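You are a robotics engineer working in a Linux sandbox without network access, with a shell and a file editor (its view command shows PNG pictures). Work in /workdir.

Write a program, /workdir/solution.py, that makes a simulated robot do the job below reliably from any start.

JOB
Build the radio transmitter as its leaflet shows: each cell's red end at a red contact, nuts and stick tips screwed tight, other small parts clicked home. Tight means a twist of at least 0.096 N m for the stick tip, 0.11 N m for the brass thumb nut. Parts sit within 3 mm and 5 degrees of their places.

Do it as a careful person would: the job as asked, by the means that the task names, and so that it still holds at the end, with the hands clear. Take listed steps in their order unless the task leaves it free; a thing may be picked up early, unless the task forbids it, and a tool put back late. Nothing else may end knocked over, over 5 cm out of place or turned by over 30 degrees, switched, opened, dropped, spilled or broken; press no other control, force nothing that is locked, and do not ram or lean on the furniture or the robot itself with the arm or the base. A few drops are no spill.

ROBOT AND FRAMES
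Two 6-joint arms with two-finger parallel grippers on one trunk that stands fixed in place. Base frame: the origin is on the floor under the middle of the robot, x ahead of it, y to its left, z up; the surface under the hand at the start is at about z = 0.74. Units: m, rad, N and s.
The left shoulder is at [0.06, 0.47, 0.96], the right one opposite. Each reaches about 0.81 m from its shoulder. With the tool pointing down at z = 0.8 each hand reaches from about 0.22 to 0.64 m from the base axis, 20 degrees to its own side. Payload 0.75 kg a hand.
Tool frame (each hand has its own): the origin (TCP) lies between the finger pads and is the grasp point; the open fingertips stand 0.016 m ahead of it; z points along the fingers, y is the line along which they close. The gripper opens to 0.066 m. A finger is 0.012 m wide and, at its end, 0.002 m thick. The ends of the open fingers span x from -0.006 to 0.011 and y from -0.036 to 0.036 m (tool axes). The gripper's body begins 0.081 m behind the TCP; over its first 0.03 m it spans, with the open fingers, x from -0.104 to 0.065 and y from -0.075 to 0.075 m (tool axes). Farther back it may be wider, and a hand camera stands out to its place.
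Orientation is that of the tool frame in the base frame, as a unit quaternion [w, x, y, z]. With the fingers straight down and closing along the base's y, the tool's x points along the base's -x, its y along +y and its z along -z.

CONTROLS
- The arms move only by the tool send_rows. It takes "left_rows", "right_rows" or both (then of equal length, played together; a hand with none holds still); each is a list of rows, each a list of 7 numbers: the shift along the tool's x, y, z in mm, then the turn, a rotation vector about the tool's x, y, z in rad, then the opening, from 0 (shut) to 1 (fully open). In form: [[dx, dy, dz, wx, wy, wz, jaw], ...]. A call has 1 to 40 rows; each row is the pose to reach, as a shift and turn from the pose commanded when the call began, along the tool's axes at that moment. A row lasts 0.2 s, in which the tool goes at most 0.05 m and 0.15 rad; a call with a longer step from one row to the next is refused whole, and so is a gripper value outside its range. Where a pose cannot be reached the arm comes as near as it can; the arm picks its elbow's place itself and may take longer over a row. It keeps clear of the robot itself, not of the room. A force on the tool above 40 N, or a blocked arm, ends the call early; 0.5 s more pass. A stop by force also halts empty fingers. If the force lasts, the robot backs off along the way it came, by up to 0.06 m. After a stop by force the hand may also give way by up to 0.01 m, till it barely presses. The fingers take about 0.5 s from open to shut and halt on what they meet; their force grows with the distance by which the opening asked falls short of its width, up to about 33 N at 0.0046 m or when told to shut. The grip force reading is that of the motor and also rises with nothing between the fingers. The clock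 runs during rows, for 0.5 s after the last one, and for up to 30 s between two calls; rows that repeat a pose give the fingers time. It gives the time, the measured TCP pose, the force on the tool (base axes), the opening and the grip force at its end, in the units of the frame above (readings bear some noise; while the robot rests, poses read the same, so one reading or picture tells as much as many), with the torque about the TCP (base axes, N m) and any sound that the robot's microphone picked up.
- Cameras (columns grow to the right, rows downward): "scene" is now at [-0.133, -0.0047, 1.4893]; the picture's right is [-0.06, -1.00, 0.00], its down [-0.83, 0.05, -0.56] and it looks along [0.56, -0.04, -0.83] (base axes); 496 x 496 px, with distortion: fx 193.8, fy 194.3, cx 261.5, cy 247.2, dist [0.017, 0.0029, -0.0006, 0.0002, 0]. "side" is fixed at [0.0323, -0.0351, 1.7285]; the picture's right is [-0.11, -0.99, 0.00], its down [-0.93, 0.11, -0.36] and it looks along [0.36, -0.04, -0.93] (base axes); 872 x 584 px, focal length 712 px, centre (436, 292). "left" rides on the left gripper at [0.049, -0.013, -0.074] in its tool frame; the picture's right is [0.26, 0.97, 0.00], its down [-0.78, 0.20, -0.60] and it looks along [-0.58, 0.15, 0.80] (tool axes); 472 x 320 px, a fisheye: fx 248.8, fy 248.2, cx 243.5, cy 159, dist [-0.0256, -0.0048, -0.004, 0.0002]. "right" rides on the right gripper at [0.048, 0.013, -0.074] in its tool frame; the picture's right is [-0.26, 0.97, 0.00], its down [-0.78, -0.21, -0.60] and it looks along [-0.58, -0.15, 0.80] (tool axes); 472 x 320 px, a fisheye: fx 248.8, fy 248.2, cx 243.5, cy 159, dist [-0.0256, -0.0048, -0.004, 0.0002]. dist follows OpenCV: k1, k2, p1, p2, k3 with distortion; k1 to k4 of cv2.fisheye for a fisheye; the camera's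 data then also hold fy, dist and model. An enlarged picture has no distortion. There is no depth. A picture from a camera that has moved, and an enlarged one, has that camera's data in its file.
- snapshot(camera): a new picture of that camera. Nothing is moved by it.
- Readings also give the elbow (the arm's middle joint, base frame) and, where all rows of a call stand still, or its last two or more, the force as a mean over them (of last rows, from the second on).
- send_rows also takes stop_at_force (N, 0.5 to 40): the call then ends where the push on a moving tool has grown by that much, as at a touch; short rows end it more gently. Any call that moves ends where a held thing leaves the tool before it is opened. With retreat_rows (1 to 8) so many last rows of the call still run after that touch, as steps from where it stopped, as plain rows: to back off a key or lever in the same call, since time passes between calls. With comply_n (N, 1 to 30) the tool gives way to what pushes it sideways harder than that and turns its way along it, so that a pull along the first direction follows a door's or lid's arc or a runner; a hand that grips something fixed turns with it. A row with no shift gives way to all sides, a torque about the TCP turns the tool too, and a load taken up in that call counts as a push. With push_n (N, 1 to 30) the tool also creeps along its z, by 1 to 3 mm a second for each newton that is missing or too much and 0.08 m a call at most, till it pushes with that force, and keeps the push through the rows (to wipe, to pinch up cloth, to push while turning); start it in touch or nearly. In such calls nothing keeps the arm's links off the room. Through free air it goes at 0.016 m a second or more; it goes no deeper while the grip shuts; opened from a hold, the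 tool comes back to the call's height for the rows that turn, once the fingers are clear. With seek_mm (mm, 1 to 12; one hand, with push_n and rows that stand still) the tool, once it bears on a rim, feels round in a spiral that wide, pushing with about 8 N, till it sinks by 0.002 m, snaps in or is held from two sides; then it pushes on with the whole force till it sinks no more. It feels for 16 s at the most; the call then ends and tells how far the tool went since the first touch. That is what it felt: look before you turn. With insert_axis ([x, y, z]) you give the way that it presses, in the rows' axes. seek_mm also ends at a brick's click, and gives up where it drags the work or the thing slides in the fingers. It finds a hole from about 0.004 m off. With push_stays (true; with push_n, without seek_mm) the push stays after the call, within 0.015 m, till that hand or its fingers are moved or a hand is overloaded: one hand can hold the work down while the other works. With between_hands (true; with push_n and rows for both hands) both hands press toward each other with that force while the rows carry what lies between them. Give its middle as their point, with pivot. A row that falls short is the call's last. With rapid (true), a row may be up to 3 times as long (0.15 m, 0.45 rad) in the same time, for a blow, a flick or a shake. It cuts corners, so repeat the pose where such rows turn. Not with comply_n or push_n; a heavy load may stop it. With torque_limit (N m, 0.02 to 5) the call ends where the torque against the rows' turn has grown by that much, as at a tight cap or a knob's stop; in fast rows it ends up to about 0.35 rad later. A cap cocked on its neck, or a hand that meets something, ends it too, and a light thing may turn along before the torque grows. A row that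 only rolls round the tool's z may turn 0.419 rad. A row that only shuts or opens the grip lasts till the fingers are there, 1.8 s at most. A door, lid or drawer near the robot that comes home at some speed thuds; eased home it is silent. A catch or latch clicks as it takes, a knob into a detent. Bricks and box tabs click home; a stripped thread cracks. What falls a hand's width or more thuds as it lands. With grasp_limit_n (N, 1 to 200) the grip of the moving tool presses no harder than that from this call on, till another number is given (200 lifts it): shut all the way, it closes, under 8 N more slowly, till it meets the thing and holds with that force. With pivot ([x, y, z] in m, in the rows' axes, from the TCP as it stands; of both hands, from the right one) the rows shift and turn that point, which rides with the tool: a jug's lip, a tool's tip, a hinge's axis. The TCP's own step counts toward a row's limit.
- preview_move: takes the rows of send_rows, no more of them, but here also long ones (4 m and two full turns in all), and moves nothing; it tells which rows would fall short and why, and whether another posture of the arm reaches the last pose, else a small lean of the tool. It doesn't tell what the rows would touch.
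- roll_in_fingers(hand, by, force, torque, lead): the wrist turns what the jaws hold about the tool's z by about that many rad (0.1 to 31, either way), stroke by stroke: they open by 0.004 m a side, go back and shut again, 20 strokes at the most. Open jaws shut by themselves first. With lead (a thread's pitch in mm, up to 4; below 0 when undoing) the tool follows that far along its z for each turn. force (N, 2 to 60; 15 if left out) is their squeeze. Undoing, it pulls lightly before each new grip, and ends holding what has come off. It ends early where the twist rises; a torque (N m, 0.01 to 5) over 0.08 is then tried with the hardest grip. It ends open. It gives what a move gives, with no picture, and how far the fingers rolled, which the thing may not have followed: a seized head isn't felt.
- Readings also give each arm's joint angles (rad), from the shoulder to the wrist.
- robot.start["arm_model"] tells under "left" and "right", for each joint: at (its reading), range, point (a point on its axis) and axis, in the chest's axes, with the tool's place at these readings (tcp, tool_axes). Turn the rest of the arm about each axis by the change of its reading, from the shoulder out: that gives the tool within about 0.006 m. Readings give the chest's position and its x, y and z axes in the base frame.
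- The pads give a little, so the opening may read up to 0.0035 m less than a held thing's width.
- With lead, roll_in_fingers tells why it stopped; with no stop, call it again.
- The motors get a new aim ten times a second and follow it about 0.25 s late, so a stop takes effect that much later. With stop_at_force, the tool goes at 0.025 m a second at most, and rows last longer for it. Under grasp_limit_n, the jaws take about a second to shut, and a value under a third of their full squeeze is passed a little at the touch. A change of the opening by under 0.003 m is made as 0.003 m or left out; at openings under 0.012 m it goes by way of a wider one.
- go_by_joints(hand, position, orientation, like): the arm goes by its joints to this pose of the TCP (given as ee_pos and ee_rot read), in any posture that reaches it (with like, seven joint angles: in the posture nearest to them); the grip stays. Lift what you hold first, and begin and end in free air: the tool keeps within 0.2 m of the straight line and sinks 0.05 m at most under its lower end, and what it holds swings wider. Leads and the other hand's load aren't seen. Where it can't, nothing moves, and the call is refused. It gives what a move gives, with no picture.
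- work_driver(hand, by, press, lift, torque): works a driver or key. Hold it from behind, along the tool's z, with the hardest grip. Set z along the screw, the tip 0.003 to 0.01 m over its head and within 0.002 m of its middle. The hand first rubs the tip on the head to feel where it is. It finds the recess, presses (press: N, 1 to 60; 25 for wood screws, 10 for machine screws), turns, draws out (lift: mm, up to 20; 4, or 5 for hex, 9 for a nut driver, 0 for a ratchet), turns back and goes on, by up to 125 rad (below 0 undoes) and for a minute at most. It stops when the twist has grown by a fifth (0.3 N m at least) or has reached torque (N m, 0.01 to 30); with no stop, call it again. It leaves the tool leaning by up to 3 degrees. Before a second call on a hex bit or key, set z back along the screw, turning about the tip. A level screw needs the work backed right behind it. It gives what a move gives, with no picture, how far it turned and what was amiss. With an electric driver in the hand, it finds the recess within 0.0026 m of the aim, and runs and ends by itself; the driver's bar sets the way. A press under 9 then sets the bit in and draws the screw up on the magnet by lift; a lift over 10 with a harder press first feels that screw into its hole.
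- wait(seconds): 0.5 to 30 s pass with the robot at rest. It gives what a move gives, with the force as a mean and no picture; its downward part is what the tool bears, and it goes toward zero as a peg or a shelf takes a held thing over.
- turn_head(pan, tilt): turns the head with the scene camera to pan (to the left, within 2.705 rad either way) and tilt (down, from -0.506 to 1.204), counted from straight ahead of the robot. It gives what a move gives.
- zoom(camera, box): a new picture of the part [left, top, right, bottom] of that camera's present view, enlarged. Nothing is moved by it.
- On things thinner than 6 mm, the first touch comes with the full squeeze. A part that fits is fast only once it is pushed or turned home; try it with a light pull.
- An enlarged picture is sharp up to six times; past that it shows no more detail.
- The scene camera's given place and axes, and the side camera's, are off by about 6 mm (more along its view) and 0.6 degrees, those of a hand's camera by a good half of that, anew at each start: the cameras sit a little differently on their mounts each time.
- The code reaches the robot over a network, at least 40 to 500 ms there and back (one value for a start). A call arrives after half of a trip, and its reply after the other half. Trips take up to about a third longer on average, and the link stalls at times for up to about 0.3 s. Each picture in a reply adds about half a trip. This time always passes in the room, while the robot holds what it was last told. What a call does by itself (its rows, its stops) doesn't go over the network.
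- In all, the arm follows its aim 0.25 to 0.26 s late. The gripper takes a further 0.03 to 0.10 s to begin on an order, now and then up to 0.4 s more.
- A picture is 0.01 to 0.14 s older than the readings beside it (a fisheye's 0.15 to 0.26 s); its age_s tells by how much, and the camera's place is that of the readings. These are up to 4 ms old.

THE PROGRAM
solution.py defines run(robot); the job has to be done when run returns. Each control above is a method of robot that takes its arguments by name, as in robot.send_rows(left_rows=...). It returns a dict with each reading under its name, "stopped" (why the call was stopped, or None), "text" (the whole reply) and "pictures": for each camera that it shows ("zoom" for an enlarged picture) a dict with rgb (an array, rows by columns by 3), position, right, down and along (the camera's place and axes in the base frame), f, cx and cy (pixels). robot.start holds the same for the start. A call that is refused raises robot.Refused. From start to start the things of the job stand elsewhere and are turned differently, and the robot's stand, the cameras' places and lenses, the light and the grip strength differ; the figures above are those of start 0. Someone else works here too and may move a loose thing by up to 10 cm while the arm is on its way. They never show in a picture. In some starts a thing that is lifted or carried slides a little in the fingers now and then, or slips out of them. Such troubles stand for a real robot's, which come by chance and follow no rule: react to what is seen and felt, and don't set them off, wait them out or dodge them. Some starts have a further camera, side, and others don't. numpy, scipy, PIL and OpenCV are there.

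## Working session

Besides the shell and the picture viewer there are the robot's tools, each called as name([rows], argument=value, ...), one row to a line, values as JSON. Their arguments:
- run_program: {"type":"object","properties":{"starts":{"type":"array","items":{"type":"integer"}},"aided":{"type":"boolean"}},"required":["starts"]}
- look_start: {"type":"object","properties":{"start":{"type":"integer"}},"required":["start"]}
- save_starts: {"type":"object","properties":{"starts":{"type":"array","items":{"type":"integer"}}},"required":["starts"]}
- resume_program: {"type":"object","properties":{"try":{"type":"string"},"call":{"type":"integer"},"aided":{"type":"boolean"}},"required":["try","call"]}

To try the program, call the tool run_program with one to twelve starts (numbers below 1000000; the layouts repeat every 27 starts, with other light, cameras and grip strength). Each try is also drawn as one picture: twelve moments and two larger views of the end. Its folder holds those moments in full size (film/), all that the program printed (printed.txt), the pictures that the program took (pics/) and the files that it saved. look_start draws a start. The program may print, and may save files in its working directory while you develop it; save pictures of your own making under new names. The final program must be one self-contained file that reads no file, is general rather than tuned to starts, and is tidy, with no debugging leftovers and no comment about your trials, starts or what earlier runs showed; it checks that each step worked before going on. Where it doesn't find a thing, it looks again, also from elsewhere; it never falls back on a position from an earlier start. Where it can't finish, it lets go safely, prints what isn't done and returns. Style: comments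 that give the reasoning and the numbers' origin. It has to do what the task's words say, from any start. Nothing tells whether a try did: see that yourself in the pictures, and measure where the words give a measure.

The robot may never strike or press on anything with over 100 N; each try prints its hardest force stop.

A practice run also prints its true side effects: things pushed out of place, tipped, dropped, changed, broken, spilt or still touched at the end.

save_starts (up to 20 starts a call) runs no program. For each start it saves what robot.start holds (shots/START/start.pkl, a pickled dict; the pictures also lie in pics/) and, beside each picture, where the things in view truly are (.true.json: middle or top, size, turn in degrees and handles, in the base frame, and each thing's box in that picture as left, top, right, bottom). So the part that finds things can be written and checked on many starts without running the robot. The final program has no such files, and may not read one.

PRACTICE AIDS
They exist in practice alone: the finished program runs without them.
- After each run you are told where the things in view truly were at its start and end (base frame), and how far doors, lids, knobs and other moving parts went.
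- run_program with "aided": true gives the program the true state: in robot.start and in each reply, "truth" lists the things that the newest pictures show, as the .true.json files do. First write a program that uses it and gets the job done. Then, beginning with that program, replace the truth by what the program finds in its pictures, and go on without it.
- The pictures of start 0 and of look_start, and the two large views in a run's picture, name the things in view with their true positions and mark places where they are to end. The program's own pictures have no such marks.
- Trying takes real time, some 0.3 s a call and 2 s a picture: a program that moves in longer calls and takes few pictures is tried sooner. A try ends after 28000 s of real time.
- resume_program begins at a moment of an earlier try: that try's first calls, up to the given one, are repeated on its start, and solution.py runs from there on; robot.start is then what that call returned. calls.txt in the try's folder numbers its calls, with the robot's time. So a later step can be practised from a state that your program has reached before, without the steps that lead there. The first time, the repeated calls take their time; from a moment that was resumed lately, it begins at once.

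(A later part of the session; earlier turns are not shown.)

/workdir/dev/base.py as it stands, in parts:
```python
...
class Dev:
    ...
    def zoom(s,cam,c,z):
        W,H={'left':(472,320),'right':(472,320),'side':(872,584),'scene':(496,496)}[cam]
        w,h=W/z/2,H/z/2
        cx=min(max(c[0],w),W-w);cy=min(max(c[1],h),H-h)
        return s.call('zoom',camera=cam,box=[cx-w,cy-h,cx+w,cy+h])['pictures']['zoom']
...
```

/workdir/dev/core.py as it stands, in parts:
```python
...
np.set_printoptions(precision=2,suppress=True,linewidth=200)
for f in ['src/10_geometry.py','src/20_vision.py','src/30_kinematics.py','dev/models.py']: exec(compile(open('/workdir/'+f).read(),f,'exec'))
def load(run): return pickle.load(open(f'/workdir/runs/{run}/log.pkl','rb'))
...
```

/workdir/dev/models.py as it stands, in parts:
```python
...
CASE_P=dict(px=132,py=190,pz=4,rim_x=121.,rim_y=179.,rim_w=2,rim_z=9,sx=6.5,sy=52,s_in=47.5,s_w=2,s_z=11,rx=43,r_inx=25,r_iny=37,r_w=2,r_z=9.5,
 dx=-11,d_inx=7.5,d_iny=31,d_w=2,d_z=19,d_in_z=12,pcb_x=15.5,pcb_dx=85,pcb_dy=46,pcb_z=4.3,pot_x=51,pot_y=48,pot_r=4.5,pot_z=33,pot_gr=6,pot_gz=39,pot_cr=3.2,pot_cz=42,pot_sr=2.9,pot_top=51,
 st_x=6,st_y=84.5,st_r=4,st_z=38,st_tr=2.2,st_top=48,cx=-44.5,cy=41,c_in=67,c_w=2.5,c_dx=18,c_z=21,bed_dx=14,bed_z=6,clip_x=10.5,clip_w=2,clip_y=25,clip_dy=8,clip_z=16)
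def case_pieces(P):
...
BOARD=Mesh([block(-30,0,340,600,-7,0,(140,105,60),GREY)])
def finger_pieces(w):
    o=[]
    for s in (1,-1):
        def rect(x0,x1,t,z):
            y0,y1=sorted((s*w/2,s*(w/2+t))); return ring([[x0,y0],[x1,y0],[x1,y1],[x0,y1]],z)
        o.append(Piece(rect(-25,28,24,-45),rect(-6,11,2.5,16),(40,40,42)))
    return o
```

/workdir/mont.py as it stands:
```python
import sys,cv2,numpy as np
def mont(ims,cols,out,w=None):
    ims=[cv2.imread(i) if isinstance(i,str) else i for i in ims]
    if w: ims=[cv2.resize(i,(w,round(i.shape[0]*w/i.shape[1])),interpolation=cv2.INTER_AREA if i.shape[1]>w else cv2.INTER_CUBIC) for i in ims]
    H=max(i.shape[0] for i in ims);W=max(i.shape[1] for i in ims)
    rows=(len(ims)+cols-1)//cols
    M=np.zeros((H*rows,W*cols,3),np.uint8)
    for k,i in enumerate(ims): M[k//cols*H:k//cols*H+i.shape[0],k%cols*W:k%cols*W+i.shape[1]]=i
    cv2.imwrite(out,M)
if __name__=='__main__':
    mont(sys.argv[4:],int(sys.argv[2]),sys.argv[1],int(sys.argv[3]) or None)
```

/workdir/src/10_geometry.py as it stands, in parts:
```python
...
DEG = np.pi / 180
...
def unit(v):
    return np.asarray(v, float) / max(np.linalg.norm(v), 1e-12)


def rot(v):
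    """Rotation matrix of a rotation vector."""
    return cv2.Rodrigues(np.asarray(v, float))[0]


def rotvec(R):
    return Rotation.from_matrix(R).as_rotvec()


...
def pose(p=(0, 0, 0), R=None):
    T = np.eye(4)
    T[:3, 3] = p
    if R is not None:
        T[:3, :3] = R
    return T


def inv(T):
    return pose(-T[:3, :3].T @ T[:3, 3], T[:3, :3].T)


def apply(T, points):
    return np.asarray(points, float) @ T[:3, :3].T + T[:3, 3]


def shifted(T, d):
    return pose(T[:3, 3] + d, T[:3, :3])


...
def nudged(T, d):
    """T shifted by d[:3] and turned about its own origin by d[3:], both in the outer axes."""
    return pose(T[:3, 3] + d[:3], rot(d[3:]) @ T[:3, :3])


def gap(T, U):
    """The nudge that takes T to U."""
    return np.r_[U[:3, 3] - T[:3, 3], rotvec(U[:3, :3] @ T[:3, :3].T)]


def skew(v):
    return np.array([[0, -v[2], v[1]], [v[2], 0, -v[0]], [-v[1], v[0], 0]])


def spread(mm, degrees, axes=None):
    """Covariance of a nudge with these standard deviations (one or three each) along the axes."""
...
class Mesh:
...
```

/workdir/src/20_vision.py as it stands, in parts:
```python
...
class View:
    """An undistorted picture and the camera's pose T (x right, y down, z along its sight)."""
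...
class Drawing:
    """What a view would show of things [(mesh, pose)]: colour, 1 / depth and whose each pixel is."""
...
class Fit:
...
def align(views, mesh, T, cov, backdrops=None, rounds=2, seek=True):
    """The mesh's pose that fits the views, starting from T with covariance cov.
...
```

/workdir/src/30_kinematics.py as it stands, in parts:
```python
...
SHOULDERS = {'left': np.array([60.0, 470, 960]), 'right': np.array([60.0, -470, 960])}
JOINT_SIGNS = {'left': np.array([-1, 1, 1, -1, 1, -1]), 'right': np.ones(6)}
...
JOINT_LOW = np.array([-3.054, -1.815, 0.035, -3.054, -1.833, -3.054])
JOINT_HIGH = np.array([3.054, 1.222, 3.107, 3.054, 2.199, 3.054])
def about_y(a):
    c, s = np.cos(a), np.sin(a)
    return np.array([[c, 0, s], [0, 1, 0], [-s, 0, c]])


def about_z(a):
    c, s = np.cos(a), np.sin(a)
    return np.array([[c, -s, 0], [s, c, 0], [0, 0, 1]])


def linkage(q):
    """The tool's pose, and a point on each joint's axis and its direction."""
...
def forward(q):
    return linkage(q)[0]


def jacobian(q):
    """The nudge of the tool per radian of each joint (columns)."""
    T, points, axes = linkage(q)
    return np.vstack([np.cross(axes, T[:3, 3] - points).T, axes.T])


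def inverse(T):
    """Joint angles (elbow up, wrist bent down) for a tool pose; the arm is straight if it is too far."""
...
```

```bash
cd /workdir; cat > src/40_hand.py <<'E'
# ----------------------------------------------------------------------------------------------
# One arm with its gripper and camera. All poses here are true poses in the bench frame.
# ----------------------------------------------------------------------------------------------

# The hand cameras' nominal places in the tool frame, from the robot's description.
MOUNTS = {side: pose([48.64, s * 12.88, -74.1],
                     np.c_[[-s * 0.2561, 0.9666, 0], [-0.7756, -s * 0.2056, -0.5967], [-0.5769, -s * 0.1527, 0.8024]])
          for side, s in (('left', -1), ('right', 1))}
JAW_OPEN = 66.0


def orthonormal(R):
    u, _, v = np.linalg.svd(R)
    return u @ v


def camera_pose(picture):
    return pose(1000 * np.array(picture['position']),
                orthonormal(np.c_[picture['right'], picture['down'], picture['along']]))


def view_of(picture, T):
    # The pictures count pixels from the corner of the first one, numpy from its middle.
    return View(picture['rgb'], picture['f'], picture['cx'] - 0.5, picture['cy'] - 0.5, T)


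def weight_torques(q):
    """Rough torque (N m) of the arm's own weight on each joint; only its trend with posture matters."""
    T, points, axes = linkage(q)
    masses = ((1.2, points[2] / 2, 1), (1.0, (points[2] + points[4]) / 2, 2), (0.5, points[4], 3),
              (0.9, T[:3, 3] - 110 * T[:3, 2], 5))
    moments = np.array([sum(m * (c - points[j]) for m, c, last in masses if last >= j) for j in range(6)])
    return -9.81e-3 * (moments[:, 1] * axes[:, 0] - moments[:, 0] * axes[:, 1])


class Calibration:
    """Where an arm and its camera truly are for given joint readings, learnt from its own pictures.

    The unknowns x: an offset for each joint (0-5), how far shoulder, elbow and wrist bend under the
    arm's weight (6-8), a nudge of the shoulder (9-14) and one of the camera on its mount (15-20).
    """

    def __init__(self, side, shoulder):
        self.shoulder, self.nominal_mount = shoulder, MOUNTS[side]
        self.doubt = np.r_[np.array([2, 1.5, 1.5, 3, 3, 3]) * DEG, np.array([0.1, 0.2, 0.3]) * DEG,
                           [8, 8, 4], np.array([0.1, 0.1, 0.5]) * DEG, [4, 4, 4], np.full(3, 0.4 * DEG)]
        self.x, self.cov = np.zeros(21), np.diag(self.doubt ** 2)
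        self.sightings, self.mount_sighting = [], None

    @property
    def base(self):
        return nudged(self.shoulder, self.x[9:15])

    @property
    def mount(self):
        return nudged(self.nominal_mount, self.x[15:21])

    def bends(self, q):
        """The joints' true angles minus their readings, per unit of x[:9]."""
        return np.c_[np.eye(6), np.diag(weight_torques(q))[:, [1, 2, 4]]]

    def tool(self, q):
        return self.base @ forward(q + self.bends(q) @ self.x[:9])

    def joints(self, T):
        """The readings at which the tool is truly at T."""
        q = inverse(inv(self.base) @ T)
        return q - self.bends(q) @ self.x[:9]

    def camera(self, q, bends):
        """The camera's pose and its nudge per unit of each unknown."""
        base = self.base
        T, points, axes = linkage(q + bends @ self.x[:9])
        T, points, axes = base @ T, apply(base, points), axes @ base[:3, :3].T
        eye = T @ self.mount
        rate = np.zeros((6, 21))
        rate[:, :9] = np.vstack([np.cross(axes, eye[:3, 3] - points).T, axes.T]) @ bends
        rate[:, 9:15] = np.eye(6)
        rate[:3, 12:15] = -skew(eye[:3, 3] - base[:3, 3])
        rate[:, 15:] = np.kron(np.eye(2), T[:3, :3])
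        return eye, rate

    def camera_doubt(self, q):
        rate = self.camera(q, self.bends(q))[1]
        return rate @ self.cov @ rate.T + spread(0.6, 0.15)

    def learn(self, q=None, eye=None, cov=None):
        """Take in a measured camera pose; the first ones, spread over many postures, are always kept."""
        if q is not None:
            # The readings themselves scatter by about 0.35 mm and 0.06 degrees.
            self.sightings.append((q, self.bends(q), eye, np.linalg.inv(cov + spread(0.35, 0.06))))
            del self.sightings[12:-40]
        for _ in range(3 if len(self.sightings) < 8 else 1):
            information = np.diag(self.doubt ** -2.0)
            pull = -information @ self.x
            for joints, bends, seen, weight in self.sightings:
                expected, rate = self.camera(joints, bends)
                miss = gap(expected, seen)
                weight = weight / (1 + miss @ weight @ miss / 30)
                information += rate.T @ weight @ rate
                pull += rate.T @ weight @ miss
            if self.mount_sighting is not None:
                seen, weight = self.mount_sighting
                information[15:, 15:] += weight
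                pull[15:] += weight @ gap(self.mount, seen)
            self.cov = np.linalg.inv(information)
            self.x = self.x + self.cov @ pull


class Hand:
    def __init__(self, robot, side, bench):
        self.robot, self.side = robot, side
        self.lens = robot.start['pictures'][side]
        self.model = Calibration(side, inv(bench) @ pose(SHOULDERS[side]))
        self.read(robot.start)
        self.aim = self.q.copy()            # the joint angles last commanded, as far as known
        self.opening = self.width

    # ---- readings ----

    def read(self, reply):
        side = self.side
        coarse = np.delete(reply[side + '_joint angles'], 2) * JOINT_SIGNS[side]
        w, x, y, z = reply[side + '_ee_rot']
        told = pose(1000 * np.array(reply[side + '_ee_pos']) - SHOULDERS[side],
                    Rotation.from_quat([x, y, z, w]).as_matrix())
        # Joint and tool readings are rounded differently; together they are finer than either.
        weight = np.r_[np.full(3, 1 / 0.2), np.full(3, 1 / 0.0008)]
        self.q = coarse + np.linalg.lstsq(np.vstack([jacobian(coarse) * weight[:, None], np.eye(6) / 0.0006]),
                                          np.r_[gap(forward(coarse), told) * weight, np.zeros(6)], rcond=None)[0]
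        self.width = 1000 * reply[side + '_gripper_width']
        self.force = np.array(reply.get(side + '_mean force', reply[side + '_contact_force']))
        self.torque = np.array(reply[side + '_ft_torque'])
        self.reply = reply

    def call(self, name, **arguments):
        reply = getattr(self.robot, name)(**arguments)
        self.read(reply)
        return reply

    @property
    def T(self):
        return self.model.tool(self.q)

    # ---- moving ----

    def play(self, aims, openings=None, **options):
        """Send one row for each of these joint aims."""
        openings = [self.opening] * len(aims) if openings is None else openings
        reply = None
        while aims:
            rows, origin = [], inv(forward(self.aim))
            for q, opening in zip(aims[:40], openings):
                M = origin @ forward(q)
                turn = rotvec(M[:3, :3])
                if rows and np.linalg.norm(turn) > 2.0:
                    break
                rows.append([float(v) for v in (*M[:3, 3], *turn, np.clip(opening / JAW_OPEN, 0, 1))])
            reply = self.call('send_rows', **{self.side + '_rows': rows}, **options)
            self.aim, self.opening = aims[len(rows) - 1], openings[len(rows) - 1]
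            aims, openings = aims[len(rows):], openings[len(rows):]
            if reply['stopped']:
                self.aim = self.q - self.droop(self.q)
                break
        return reply

    @staticmethod
    def droop(q):
        """How far the joints come to rest past their aim, for the weight of the arm."""
        return np.array([0, 0.018, 0.003, 0, 0.003, 0])

    def steps_to(self, aim, start=None, pace=1.0):
        """Joint aims along the straight line to aim, each within a row's limits (50 mm, 0.15 rad)."""
        start = self.aim if start is None else start
        n = 1
        while True:
            aims = [start + (aim - start) * k / n for k in range(n + 1)]
            poses = [forward(q) for q in aims]
            gaps = np.array([gap(a, b) for a, b in zip(poses, poses[1:])])
            need = max(np.linalg.norm(gaps[:, :3], axis=1).max() / 40, np.linalg.norm(gaps[:, 3:], axis=1).max() / 0.13,
                       np.abs(aim - start).max() / n / 0.15) / pace
            if need <= 1:
                return aims[1:]
            n = max(n + 1, int(n * need))

    def jump(self, T):
        """Go to T by the joints; this also makes the commanded pose known again."""
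        q = self.model.joints(T)
        q = q - self.droop(q)
        goal = forward(q)
        x, y, z, w = Rotation.from_matrix(goal[:3, :3]).as_quat()
        self.call('go_by_joints', hand=self.side, position=[float(v) for v in (goal[:3, 3] + SHOULDERS[self.side]) / 1000],
                  orientation=[float(v) for v in (w, x, y, z)],
                  like=[float(v) for v in np.insert(q * JOINT_SIGNS[self.side], 2, 0)])
        self.aim = q

    def rest(self, rows=1):
        return self.play([self.aim] * rows)

    def set_jaws(self, opening, rows=2, **options):
        return self.play([self.aim] * rows, [opening] * rows, **options)

    # ---- looking ----

    def look(self, point, span):
        """An enlarged picture about span mm wide around a point; the camera is placed as the model has it."""
        lens = self.lens
        ray = apply(inv(self.T @ self.model.mount), point)
        off_axis = np.arctan2(np.hypot(*ray[:2]), ray[2])
        radius = off_axis * (1 + sum(k * off_axis ** (2 * i + 2) for i, k in enumerate(lens['dist'])))
        middle = np.array([lens['cx'], lens['cy']]) + lens['f'] * radius * unit(ray[:2])
        size = np.array(lens['rgb'].shape[1::-1])
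        half = np.clip(lens['f'] * np.arctan(span / 2 / np.linalg.norm(ray)), size[0] / 12, size[1] / 2)
        middle = np.clip(middle, half, size - half)
        picture = self.robot.zoom(camera=self.side,
                                  box=[float(v) for v in (*(middle - half), *(middle + half))])['pictures']['zoom']
        # The joints creep a little after a move, which the picture's own reading tells.
        told = shifted(camera_pose(picture), -SHOULDERS[self.side]) @ inv(MOUNTS[self.side])
        weight = np.r_[np.full(3, 1 / 0.3), np.full(3, 1 / 0.0008)]
        self.q = self.q + np.linalg.lstsq(np.vstack([jacobian(self.q) * weight[:, None], np.eye(6) / 0.001]),
                                          np.r_[gap(forward(self.q), told) * weight, np.zeros(6)], rcond=None)[0]
        return view_of(picture, self.T @ self.model.mount)


def place_camera(view, mesh, cov, backdrop=None, seek=True):
    """Correct the view's camera pose (with covariance cov) by fixed things; gives the fit and the new covariance."""
    # Moving the camera one way is moving the things the other way, about the bench's origin.
    carry = np.eye(6)
    carry[:3, 3:] = skew(view.T[:3, 3])
    fit = align([view], mesh, np.eye(4), carry @ cov @ carry.T, [backdrop], seek=seek)
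    back = np.linalg.inv(carry)
    return Fit(inv(fit.T) @ view.T, back @ fit.cov @ back.T, fit.match, fit.count)
E
sed -i "s#'src/30_kinematics.py',#'src/30_kinematics.py','src/40_hand.py',#" dev/core.py
cat >> dev/core.py <<'E'
class Spy:
    """robot wrapper that logs"""
    def __init__(s,robot): s.robot=robot; s.start=robot.start; s.Refused=robot.Refused; s.log=[]; s.truth=robot.start.get('truth')
    def __getattr__(s,name):
        def f(**k):
            r=getattr(s.robot,name)(**k); s.log.append(dict(name=name,k=k,r={a:b for a,b in r.items() if a!='pictures'}))
            if r.get('truth'): s.truth=r['truth']
            return r
        return f
def tool_R(yaw,tilt=0,roll=0): return about_z(yaw*DEG)@about_y(-tilt*DEG)@rot([roll*DEG,0,0])@np.diag([-1.,1,-1])
def true_bench(start):
    aer=[t for t in start['truth'] if t['name']=='transmitter aerial'][0]
    return pose(np.round(np.array(aer['centre'])*1000)-[435,-275,794]+[485,-20,748])
def vdump(v): return dict(rgb=v.rgb,f=v.f,cx=v.centre[0],cy=v.centre[1],T=v.T.copy())
def vload(d): return View(d['rgb'],d['f'],d['cx'],d['cy'],d['T'].copy())
def view_pose(hand,target,dist,yaw,tilt,roll=0,lean=0.3):
    R=tool_R(yaw,tilt,roll); M=pose((0,0,0),R)@hand.model.mount
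    return pose(target-dist*(M[:3,:3]@unit([0,-lean,1]))-M[:3,3],R)
def okpose(hand,T,zmin=65):
    q=hand.model.joints(T)
    low=apply(T,[[-104,25,-81],[-104,-25,-81],[65,25,-70],[65,-25,-70],[0,75,-81],[0,-75,-81],[0,36,16],[0,-36,16]])
    return np.all(q>JOINT_LOW+0.1) and np.all(q<JOINT_HIGH-0.1) and q[2]>0.5 and q[4]>0.3 and low[:,2].min()>zmin and low[:,0].max()<140
E
cat >> dev/models.py <<'E'
CASE_P.update(px=131.89, pz=5.46, rim_x=120.62, rim_y=179.06, rim_w=2.17, rim_z=10.71, sx=6.07, sy=52.15, s_in=47.17, s_w=2.09, s_z=11.58, rx=42.41, r_inx=25.20, r_iny=37.04, r_w=2.14, r_z=11.73, dx=-11.96, d_inx=7, d_iny=31, d_w=2, d_z=21.74, d_in_z=14, pcb_x=15.30, pcb_dx=84.77, pcb_dy=46.28, pcb_z=5.61, pot_x=51.08, pot_y=48.13, pot_r=4.84, pot_z=30, pot_gr=6.57, pot_gz=36, pot_sr=2.34, pot_top=50.74, st_x=6.06, st_y=84.41, st_r=4.31, st_z=36.77, st_tr=1.9, st_top=48.76, cx=-44.01, cy=41.12, c_in=66.37, c_w=2.88, c_dx=17.52, c_z=21.32, bed_dx=13.98, bed_z=8.42, clip_x=10.95, clip_w=2.16, clip_y=25.14, clip_dy=7.38, clip_z=17.37)
E
cat > solution.py <<'E'
import sys; sys.path.insert(0,'/workdir/dev')
from core import *
def run(robot):
    robot=Spy(robot); bench=true_bench(robot.start); rng=np.random.default_rng(3)
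    H={s:Hand(robot,s,bench) for s in ('left','right')}
    park={'left':pose([-150,440,260],tool_R(0)),'right':pose([-150,-430,260],tool_R(0))}
    for s in H: H[s].jump(park[s])
    T=robot.snapshot(camera='side')['truth']
    CASE=Mesh(case_pieces(CASE_P)); out=[]
    def keep(tag,h,v,**k): out.append(dict(tag=tag,side=h.side,v=vdump(v),q=h.q.copy(),tool=h.T,width=h.width,**k))
    def locate(h,span=230,at=(0,0,15)):
        v=h.look(np.array(at,float),span); F=Mesh(finger_pieces(h.width))
        fit=place_camera(v,CASE,h.model.camera_doubt(h.q),Drawing(v,[(BOARD,np.eye(4)),(F,h.T)]))
        tool=h.T; err=gap(v.T,fit.T); v.T=fit.T
        fit=place_camera(v,CASE,spread(3,1),Drawing(v,[(BOARD,np.eye(4)),(F,v.T@inv(h.model.mount))]),seek=False); v.T=fit.T
        if fit.match>0.55: h.model.learn(h.q,fit.T,fit.cov)
        keep('case',h,v,match=fit.match,err=err); return v
    def goto(h,target,dist,zmin=65,tilts=(-55,30)):
        for i in range(3000):
            P=view_pose(h,np.array(target,float),dist,rng.uniform(-180,180),rng.uniform(*tilts),rng.uniform(-15,15))
            if okpose(h,P,zmin): break
        else: return False
        h.jump(P); h.rest(2); return True
    for s,h in H.items():
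        sg=1 if s=='left' else -1
        for i in range(8):
            goto(h,(0,0,15),rng.uniform(190,240),100); locate(h)
        for at in [(-12,0,15),(42,0,10),(51,sg*48,35),(6,sg*84,35),(-44,sg*41,12),(6,sg*52,10)]:
            for i in range(2):
                if not goto(h,at,150,62): continue
                w=locate(h,170,at); v=h.look(np.array(at,float),70); v.T=w.T; keep('close',h,v,at=at)
        # fingers
        h.jump(pose([-60,sg*170,200],tool_R(-sg*45,0)))
        for w in (66,50,36,24,12):
            h.set_jaws(w,4); keep('fingers',h,h.look(apply(h.T,[0,0,0]),90 if w>40 else 60))
        h.set_jaws(66)
        seen=set()
        items=[(t['name'],np.array(t['centre'])*1000-bench[:3,3],t) for t in T if t['name'] not in('grey project board','transmitter case','folded club t-shirt','dusting brush','flux jar')]
        items+=[('holders',np.array(p,float),None) for p in [(-160,-85,4),(-165,-172,4),(-148,215,4)]]
        for name,c,t in items:
            if c[1]*sg<0: continue
            for i in range(4):
                if goto(h,c,190 if 'cover' in name else 170,100 if c[1]<-150 or c[1]>190 else 62): keep(name,h,h.look(c,210 if 'cover' in name else 110 if name in('holders','transmitter aerial') else 85 if name in('lithium cell','stick unit') else 55),t=t,c=c)
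        h.jump(park[s])
        print(s,h.model.x[:9]/DEG,h.model.x[9:12],h.model.x[15:18])
    pickle.dump(dict(out=out,H={s:h.model.__dict__ for s,h in H.items()}),open('log.pkl','wb'))
    print(np.array([o['err']*np.r_[1,1,1,57,57,57] for o in out if o['tag']=='case'])[8:].std(0))
E
```

```text
(no output)
```

run_program(starts=[1], aided=true)

```text
start 1: the program ran to its end; ended at 274 s after 221 calls; force stops 0; side effects: none; picture: runs/012_start1/film.png
truly, at the start (base frame, m): stick unit middle [0.595, -0.07, 0.776], turned -98.0 degrees; stick unit middle [0.592, -0.288, 0.776], turned -64.0 degrees; transmitter cover middle [0.51, 0.185, 0.773], turned 0.0 degrees; lithium cell middle [0.286, 0.205, 0.757], turned 4.0 degrees; stick tip middle [0.32, -0.17, 0.758], turned -90.0 degrees; trim knob middle [0.594, -0.137, 0.756], turned -74.0 degrees; brass thumb nut middle [0.34, -0.299, 0.754], turned -76.0 degrees; lithium cell middle [0.331, 0.087, 0.757], turned -3.0 degrees; stick tip middle [0.431, -0.189, 0.755], turned 29.0 degrees; trim knob middle [0.571, -0.22, 0.756], turned -157.0 degrees; brass thumb nut middle [0.475, -0.287, 0.754], turned -162.0 degrees; display module middle [0.357, -0.219, 0.757], turned 34.0 degrees; radio module middle [0.513, -0.147, 0.76], turned 124.0 degrees; transmitter aerial middle [0.435, -0.275, 0.794], turned -90.0 degrees; folded club t-shirt middle [0.43, -0.468, 0.771], turned -89.0 degrees; folded club t-shirt middle [0.438, -0.463, 0.75], turned -91.0 degrees
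truly, at the end (base frame, m): stick unit middle [0.595, -0.07, 0.776], turned -98.0 degrees; stick unit middle [0.592, -0.288, 0.776], turned -64.0 degrees; transmitter cover middle [0.51, 0.185, 0.773], turned 0.0 degrees; lithium cell middle [0.286, 0.205, 0.757], turned 4.0 degrees; stick tip middle [0.32, -0.17, 0.758], turned -90.0 degrees; trim knob middle [0.594, -0.137, 0.756], turned -74.0 degrees; brass thumb nut middle [0.34, -0.299, 0.754], turned -76.0 degrees; lithium cell middle [0.331, 0.087, 0.757], turned -3.0 degrees; stick tip middle [0.431, -0.189, 0.755], turned 29.0 degrees; trim knob middle [0.571, -0.22, 0.756], turned -157.0 degrees; brass thumb nut middle [0.475, -0.287, 0.754], turned -162.0 degrees; display module middle [0.357, -0.219, 0.757], turned 34.0 degrees; radio module middle [0.513, -0.147, 0.76], turned 124.0 degrees; transmitter aerial middle [0.435, -0.275, 0.794], turned -90.0 degrees; dusting brush middle [0.34, 0.465, 0.783], turned -90.0 degrees; flux jar middle [0.345, 0.365, 0.765], turned -90.0 degrees
left [-1.36 -0.13  0.02  5.07 -0.52 -4.4   0.02 -0.04 -0.02] [-4.51 -5.31 -1.55] [-1.4  -2.92 -2.1 ]
right [-0.68 -0.18 -0.12  2.24  1.41  1.97  0.01  0.03  0.03] [ 4.3  -2.2  -0.11] [ 4.64  2.07 -3.12]
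[1.38 1.73 1.33 0.14 0.81 0.54]
```

```bash
cd /workdir; ls; ls src dev runs; wc -l src/* dev/*.py; cat src/10_geometry.py
```

```text
__pycache__
dev
mont.py
pics
runs
shots
show_truth.py
solution.py
src
start0
summ.py
dev:
__pycache__
base.py
core.py
ld.py
models.py

runs:
003_start0
005_start0
006_start0
006_start1
006_start27
007_start0
008_start0
009_start0
010_start0
011_start0
012_start1

src:
10_geometry.py
20_vision.py
30_kinematics.py
40_hand.py
  142 src/10_geometry.py
  248 src/20_vision.py
   59 src/30_kinematics.py
  232 src/40_hand.py
   61 dev/base.py
  102 dev/core.py
    6 dev/ld.py
   30 dev/models.py
  880 total
# ----------------------------------------------------------------------------------------------
# Rigid motions. Poses are 4 x 4 matrices, lengths are in mm and angles in rad throughout.
# ----------------------------------------------------------------------------------------------

DEG = np.pi / 180
EX, EY, EZ = np.eye(3)


def unit(v):
    return np.asarray(v, float) / max(np.linalg.norm(v), 1e-12)


def rot(v):
    """Rotation matrix of a rotation vector."""
    return cv2.Rodrigues(np.asarray(v, float))[0]


def rotvec(R):
    return Rotation.from_matrix(R).as_rotvec()


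def angle_between(a, b):
    return float(np.arccos(np.clip(unit(a) @ unit(b), -1, 1)))


def swing(a, b):
    """The smallest rotation that takes direction a to direction b."""
    axis = np.cross(a, b)
    if np.linalg.norm(axis) < 1e-9:
        axis = np.cross(a, EX if abs(unit(a)[0]) < 0.9 else EY)
    return rot(unit(axis) * angle_between(a, b))


def pose(p=(0, 0, 0), R=None):
    T = np.eye(4)
    T[:3, 3] = p
    if R is not None:
        T[:3, :3] = R
    return T


def inv(T):
    return pose(-T[:3, :3].T @ T[:3, 3], T[:3, :3].T)


def apply(T, points):
    return np.asarray(points, float) @ T[:3, :3].T + T[:3, 3]


def shifted(T, d):
    return pose(T[:3, 3] + d, T[:3, :3])


def about(pivot, R):
    """The motion that turns everything by R about a point."""
    return pose(pivot - R @ pivot, R)


def nudged(T, d):
    """T shifted by d[:3] and turned about its own origin by d[3:], both in the outer axes."""
    return pose(T[:3, 3] + d[:3], rot(d[3:]) @ T[:3, :3])


def gap(T, U):
    """The nudge that takes T to U."""
    return np.r_[U[:3, 3] - T[:3, 3], rotvec(U[:3, :3] @ T[:3, :3].T)]


def skew(v):
    return np.array([[0, -v[2], v[1]], [v[2], 0, -v[0]], [-v[1], v[0], 0]])


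def spread(mm, degrees, axes=None):
    """Covariance of a nudge with these standard deviations (one or three each) along the axes."""
    C = np.diag(np.r_[np.ones(3) * mm, np.ones(3) * degrees * DEG] ** 2)
    if axes is None:
        return C
    A = np.kron(np.eye(2), axes)
    return A @ C @ A.T


# ----------------------------------------------------------------------------------------------
# Shapes: a mesh is a list of convex pieces, which can be drawn and have edges to look for.
# ----------------------------------------------------------------------------------------------

class Piece:
    """The convex solid between a lower and an upper ring of points (counter-clockwise from above).

    On a round piece the edges between the side faces count only where they form the outline.
    """

    def __init__(self, low, high, colour, top=None, bottom=None, is_round=False):
        self.low, self.high, self.is_round = np.array(low, float), np.array(high, float), is_round
        self.colours = colour, top or colour, bottom or colour

    def moved(self, T):
        return Piece(apply(T, self.low), apply(T, self.high), *self.colours, self.is_round)


def ring(points, z):
    return np.c_[points, np.full(len(points), z)]


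def block(x, y, dx, dy, z0, z1, colour, top=None):
    corners = np.array([[-1, -1], [1, -1], [1, 1], [-1, 1]]) * [dx / 2, dy / 2] + [x, y]
    return Piece(ring(corners, z0), ring(corners, z1), colour, top)


def rod(r, z0, z1, colour, at=(0, 0), r1=None, sides=24, top=None, bottom=None, phase=0.0):
    a = phase + np.arange(sides) * 2 * np.pi / sides
    circle = np.c_[np.cos(a), np.sin(a)]
    return Piece(ring(circle * r + at, z0), ring(circle * (r if r1 is None else r1) + at, z1),
                 colour, top, bottom, sides > 8)


def fence(x, y, dx, dy, wall, z0, z1, colour):
    """Four walls round an opening of dx by dy."""
    return ([block(x + s * (dx + wall) / 2, y, wall, dy + 2 * wall, z0, z1, colour) for s in (-1, 1)]
            + [block(x, y + s * (dy + wall) / 2, dx, wall, z0, z1, colour) for s in (-1, 1)])


class Mesh:
    def __init__(self, pieces):
        self.pieces = pieces
        self.faces, colours, ends, sides, smooth = [], [], [], [], []
        for piece in pieces:
            low, high, n, k = piece.low, piece.high, len(piece.low), len(self.faces)
            self.faces += [high, low[::-1]]
            colours += [piece.colours[1], piece.colours[2]] + [piece.colours[0]] * n
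            for i in range(n):
                j = (i + 1) % n
                self.faces.append(np.array([low[i], low[j], high[j], high[i]]))
                ends += [(high[i], high[j]), (low[i], low[j]), (low[j], high[j])]
                sides += [(k + 2 + i, k), (k + 2 + i, k + 1), (k + 2 + i, k + 2 + j)]
                smooth += [False, False, piece.is_round]
        self.colours, self.ends = np.array(colours, np.float32), np.array(ends)
        self.sides, self.smooth = np.array(sides), np.array(smooth)
        self.normals = np.array([unit(np.cross(f[len(f) // 2] - f[0], f[3 * len(f) // 4] - f[len(f) // 4]))
                                 for f in self.faces])
        self.levels = np.array([n @ f.mean(0) for n, f in zip(self.normals, self.faces)])
        self.points = np.vstack(self.faces)
        self.first = np.cumsum([0] + [len(f) for f in self.faces])
```

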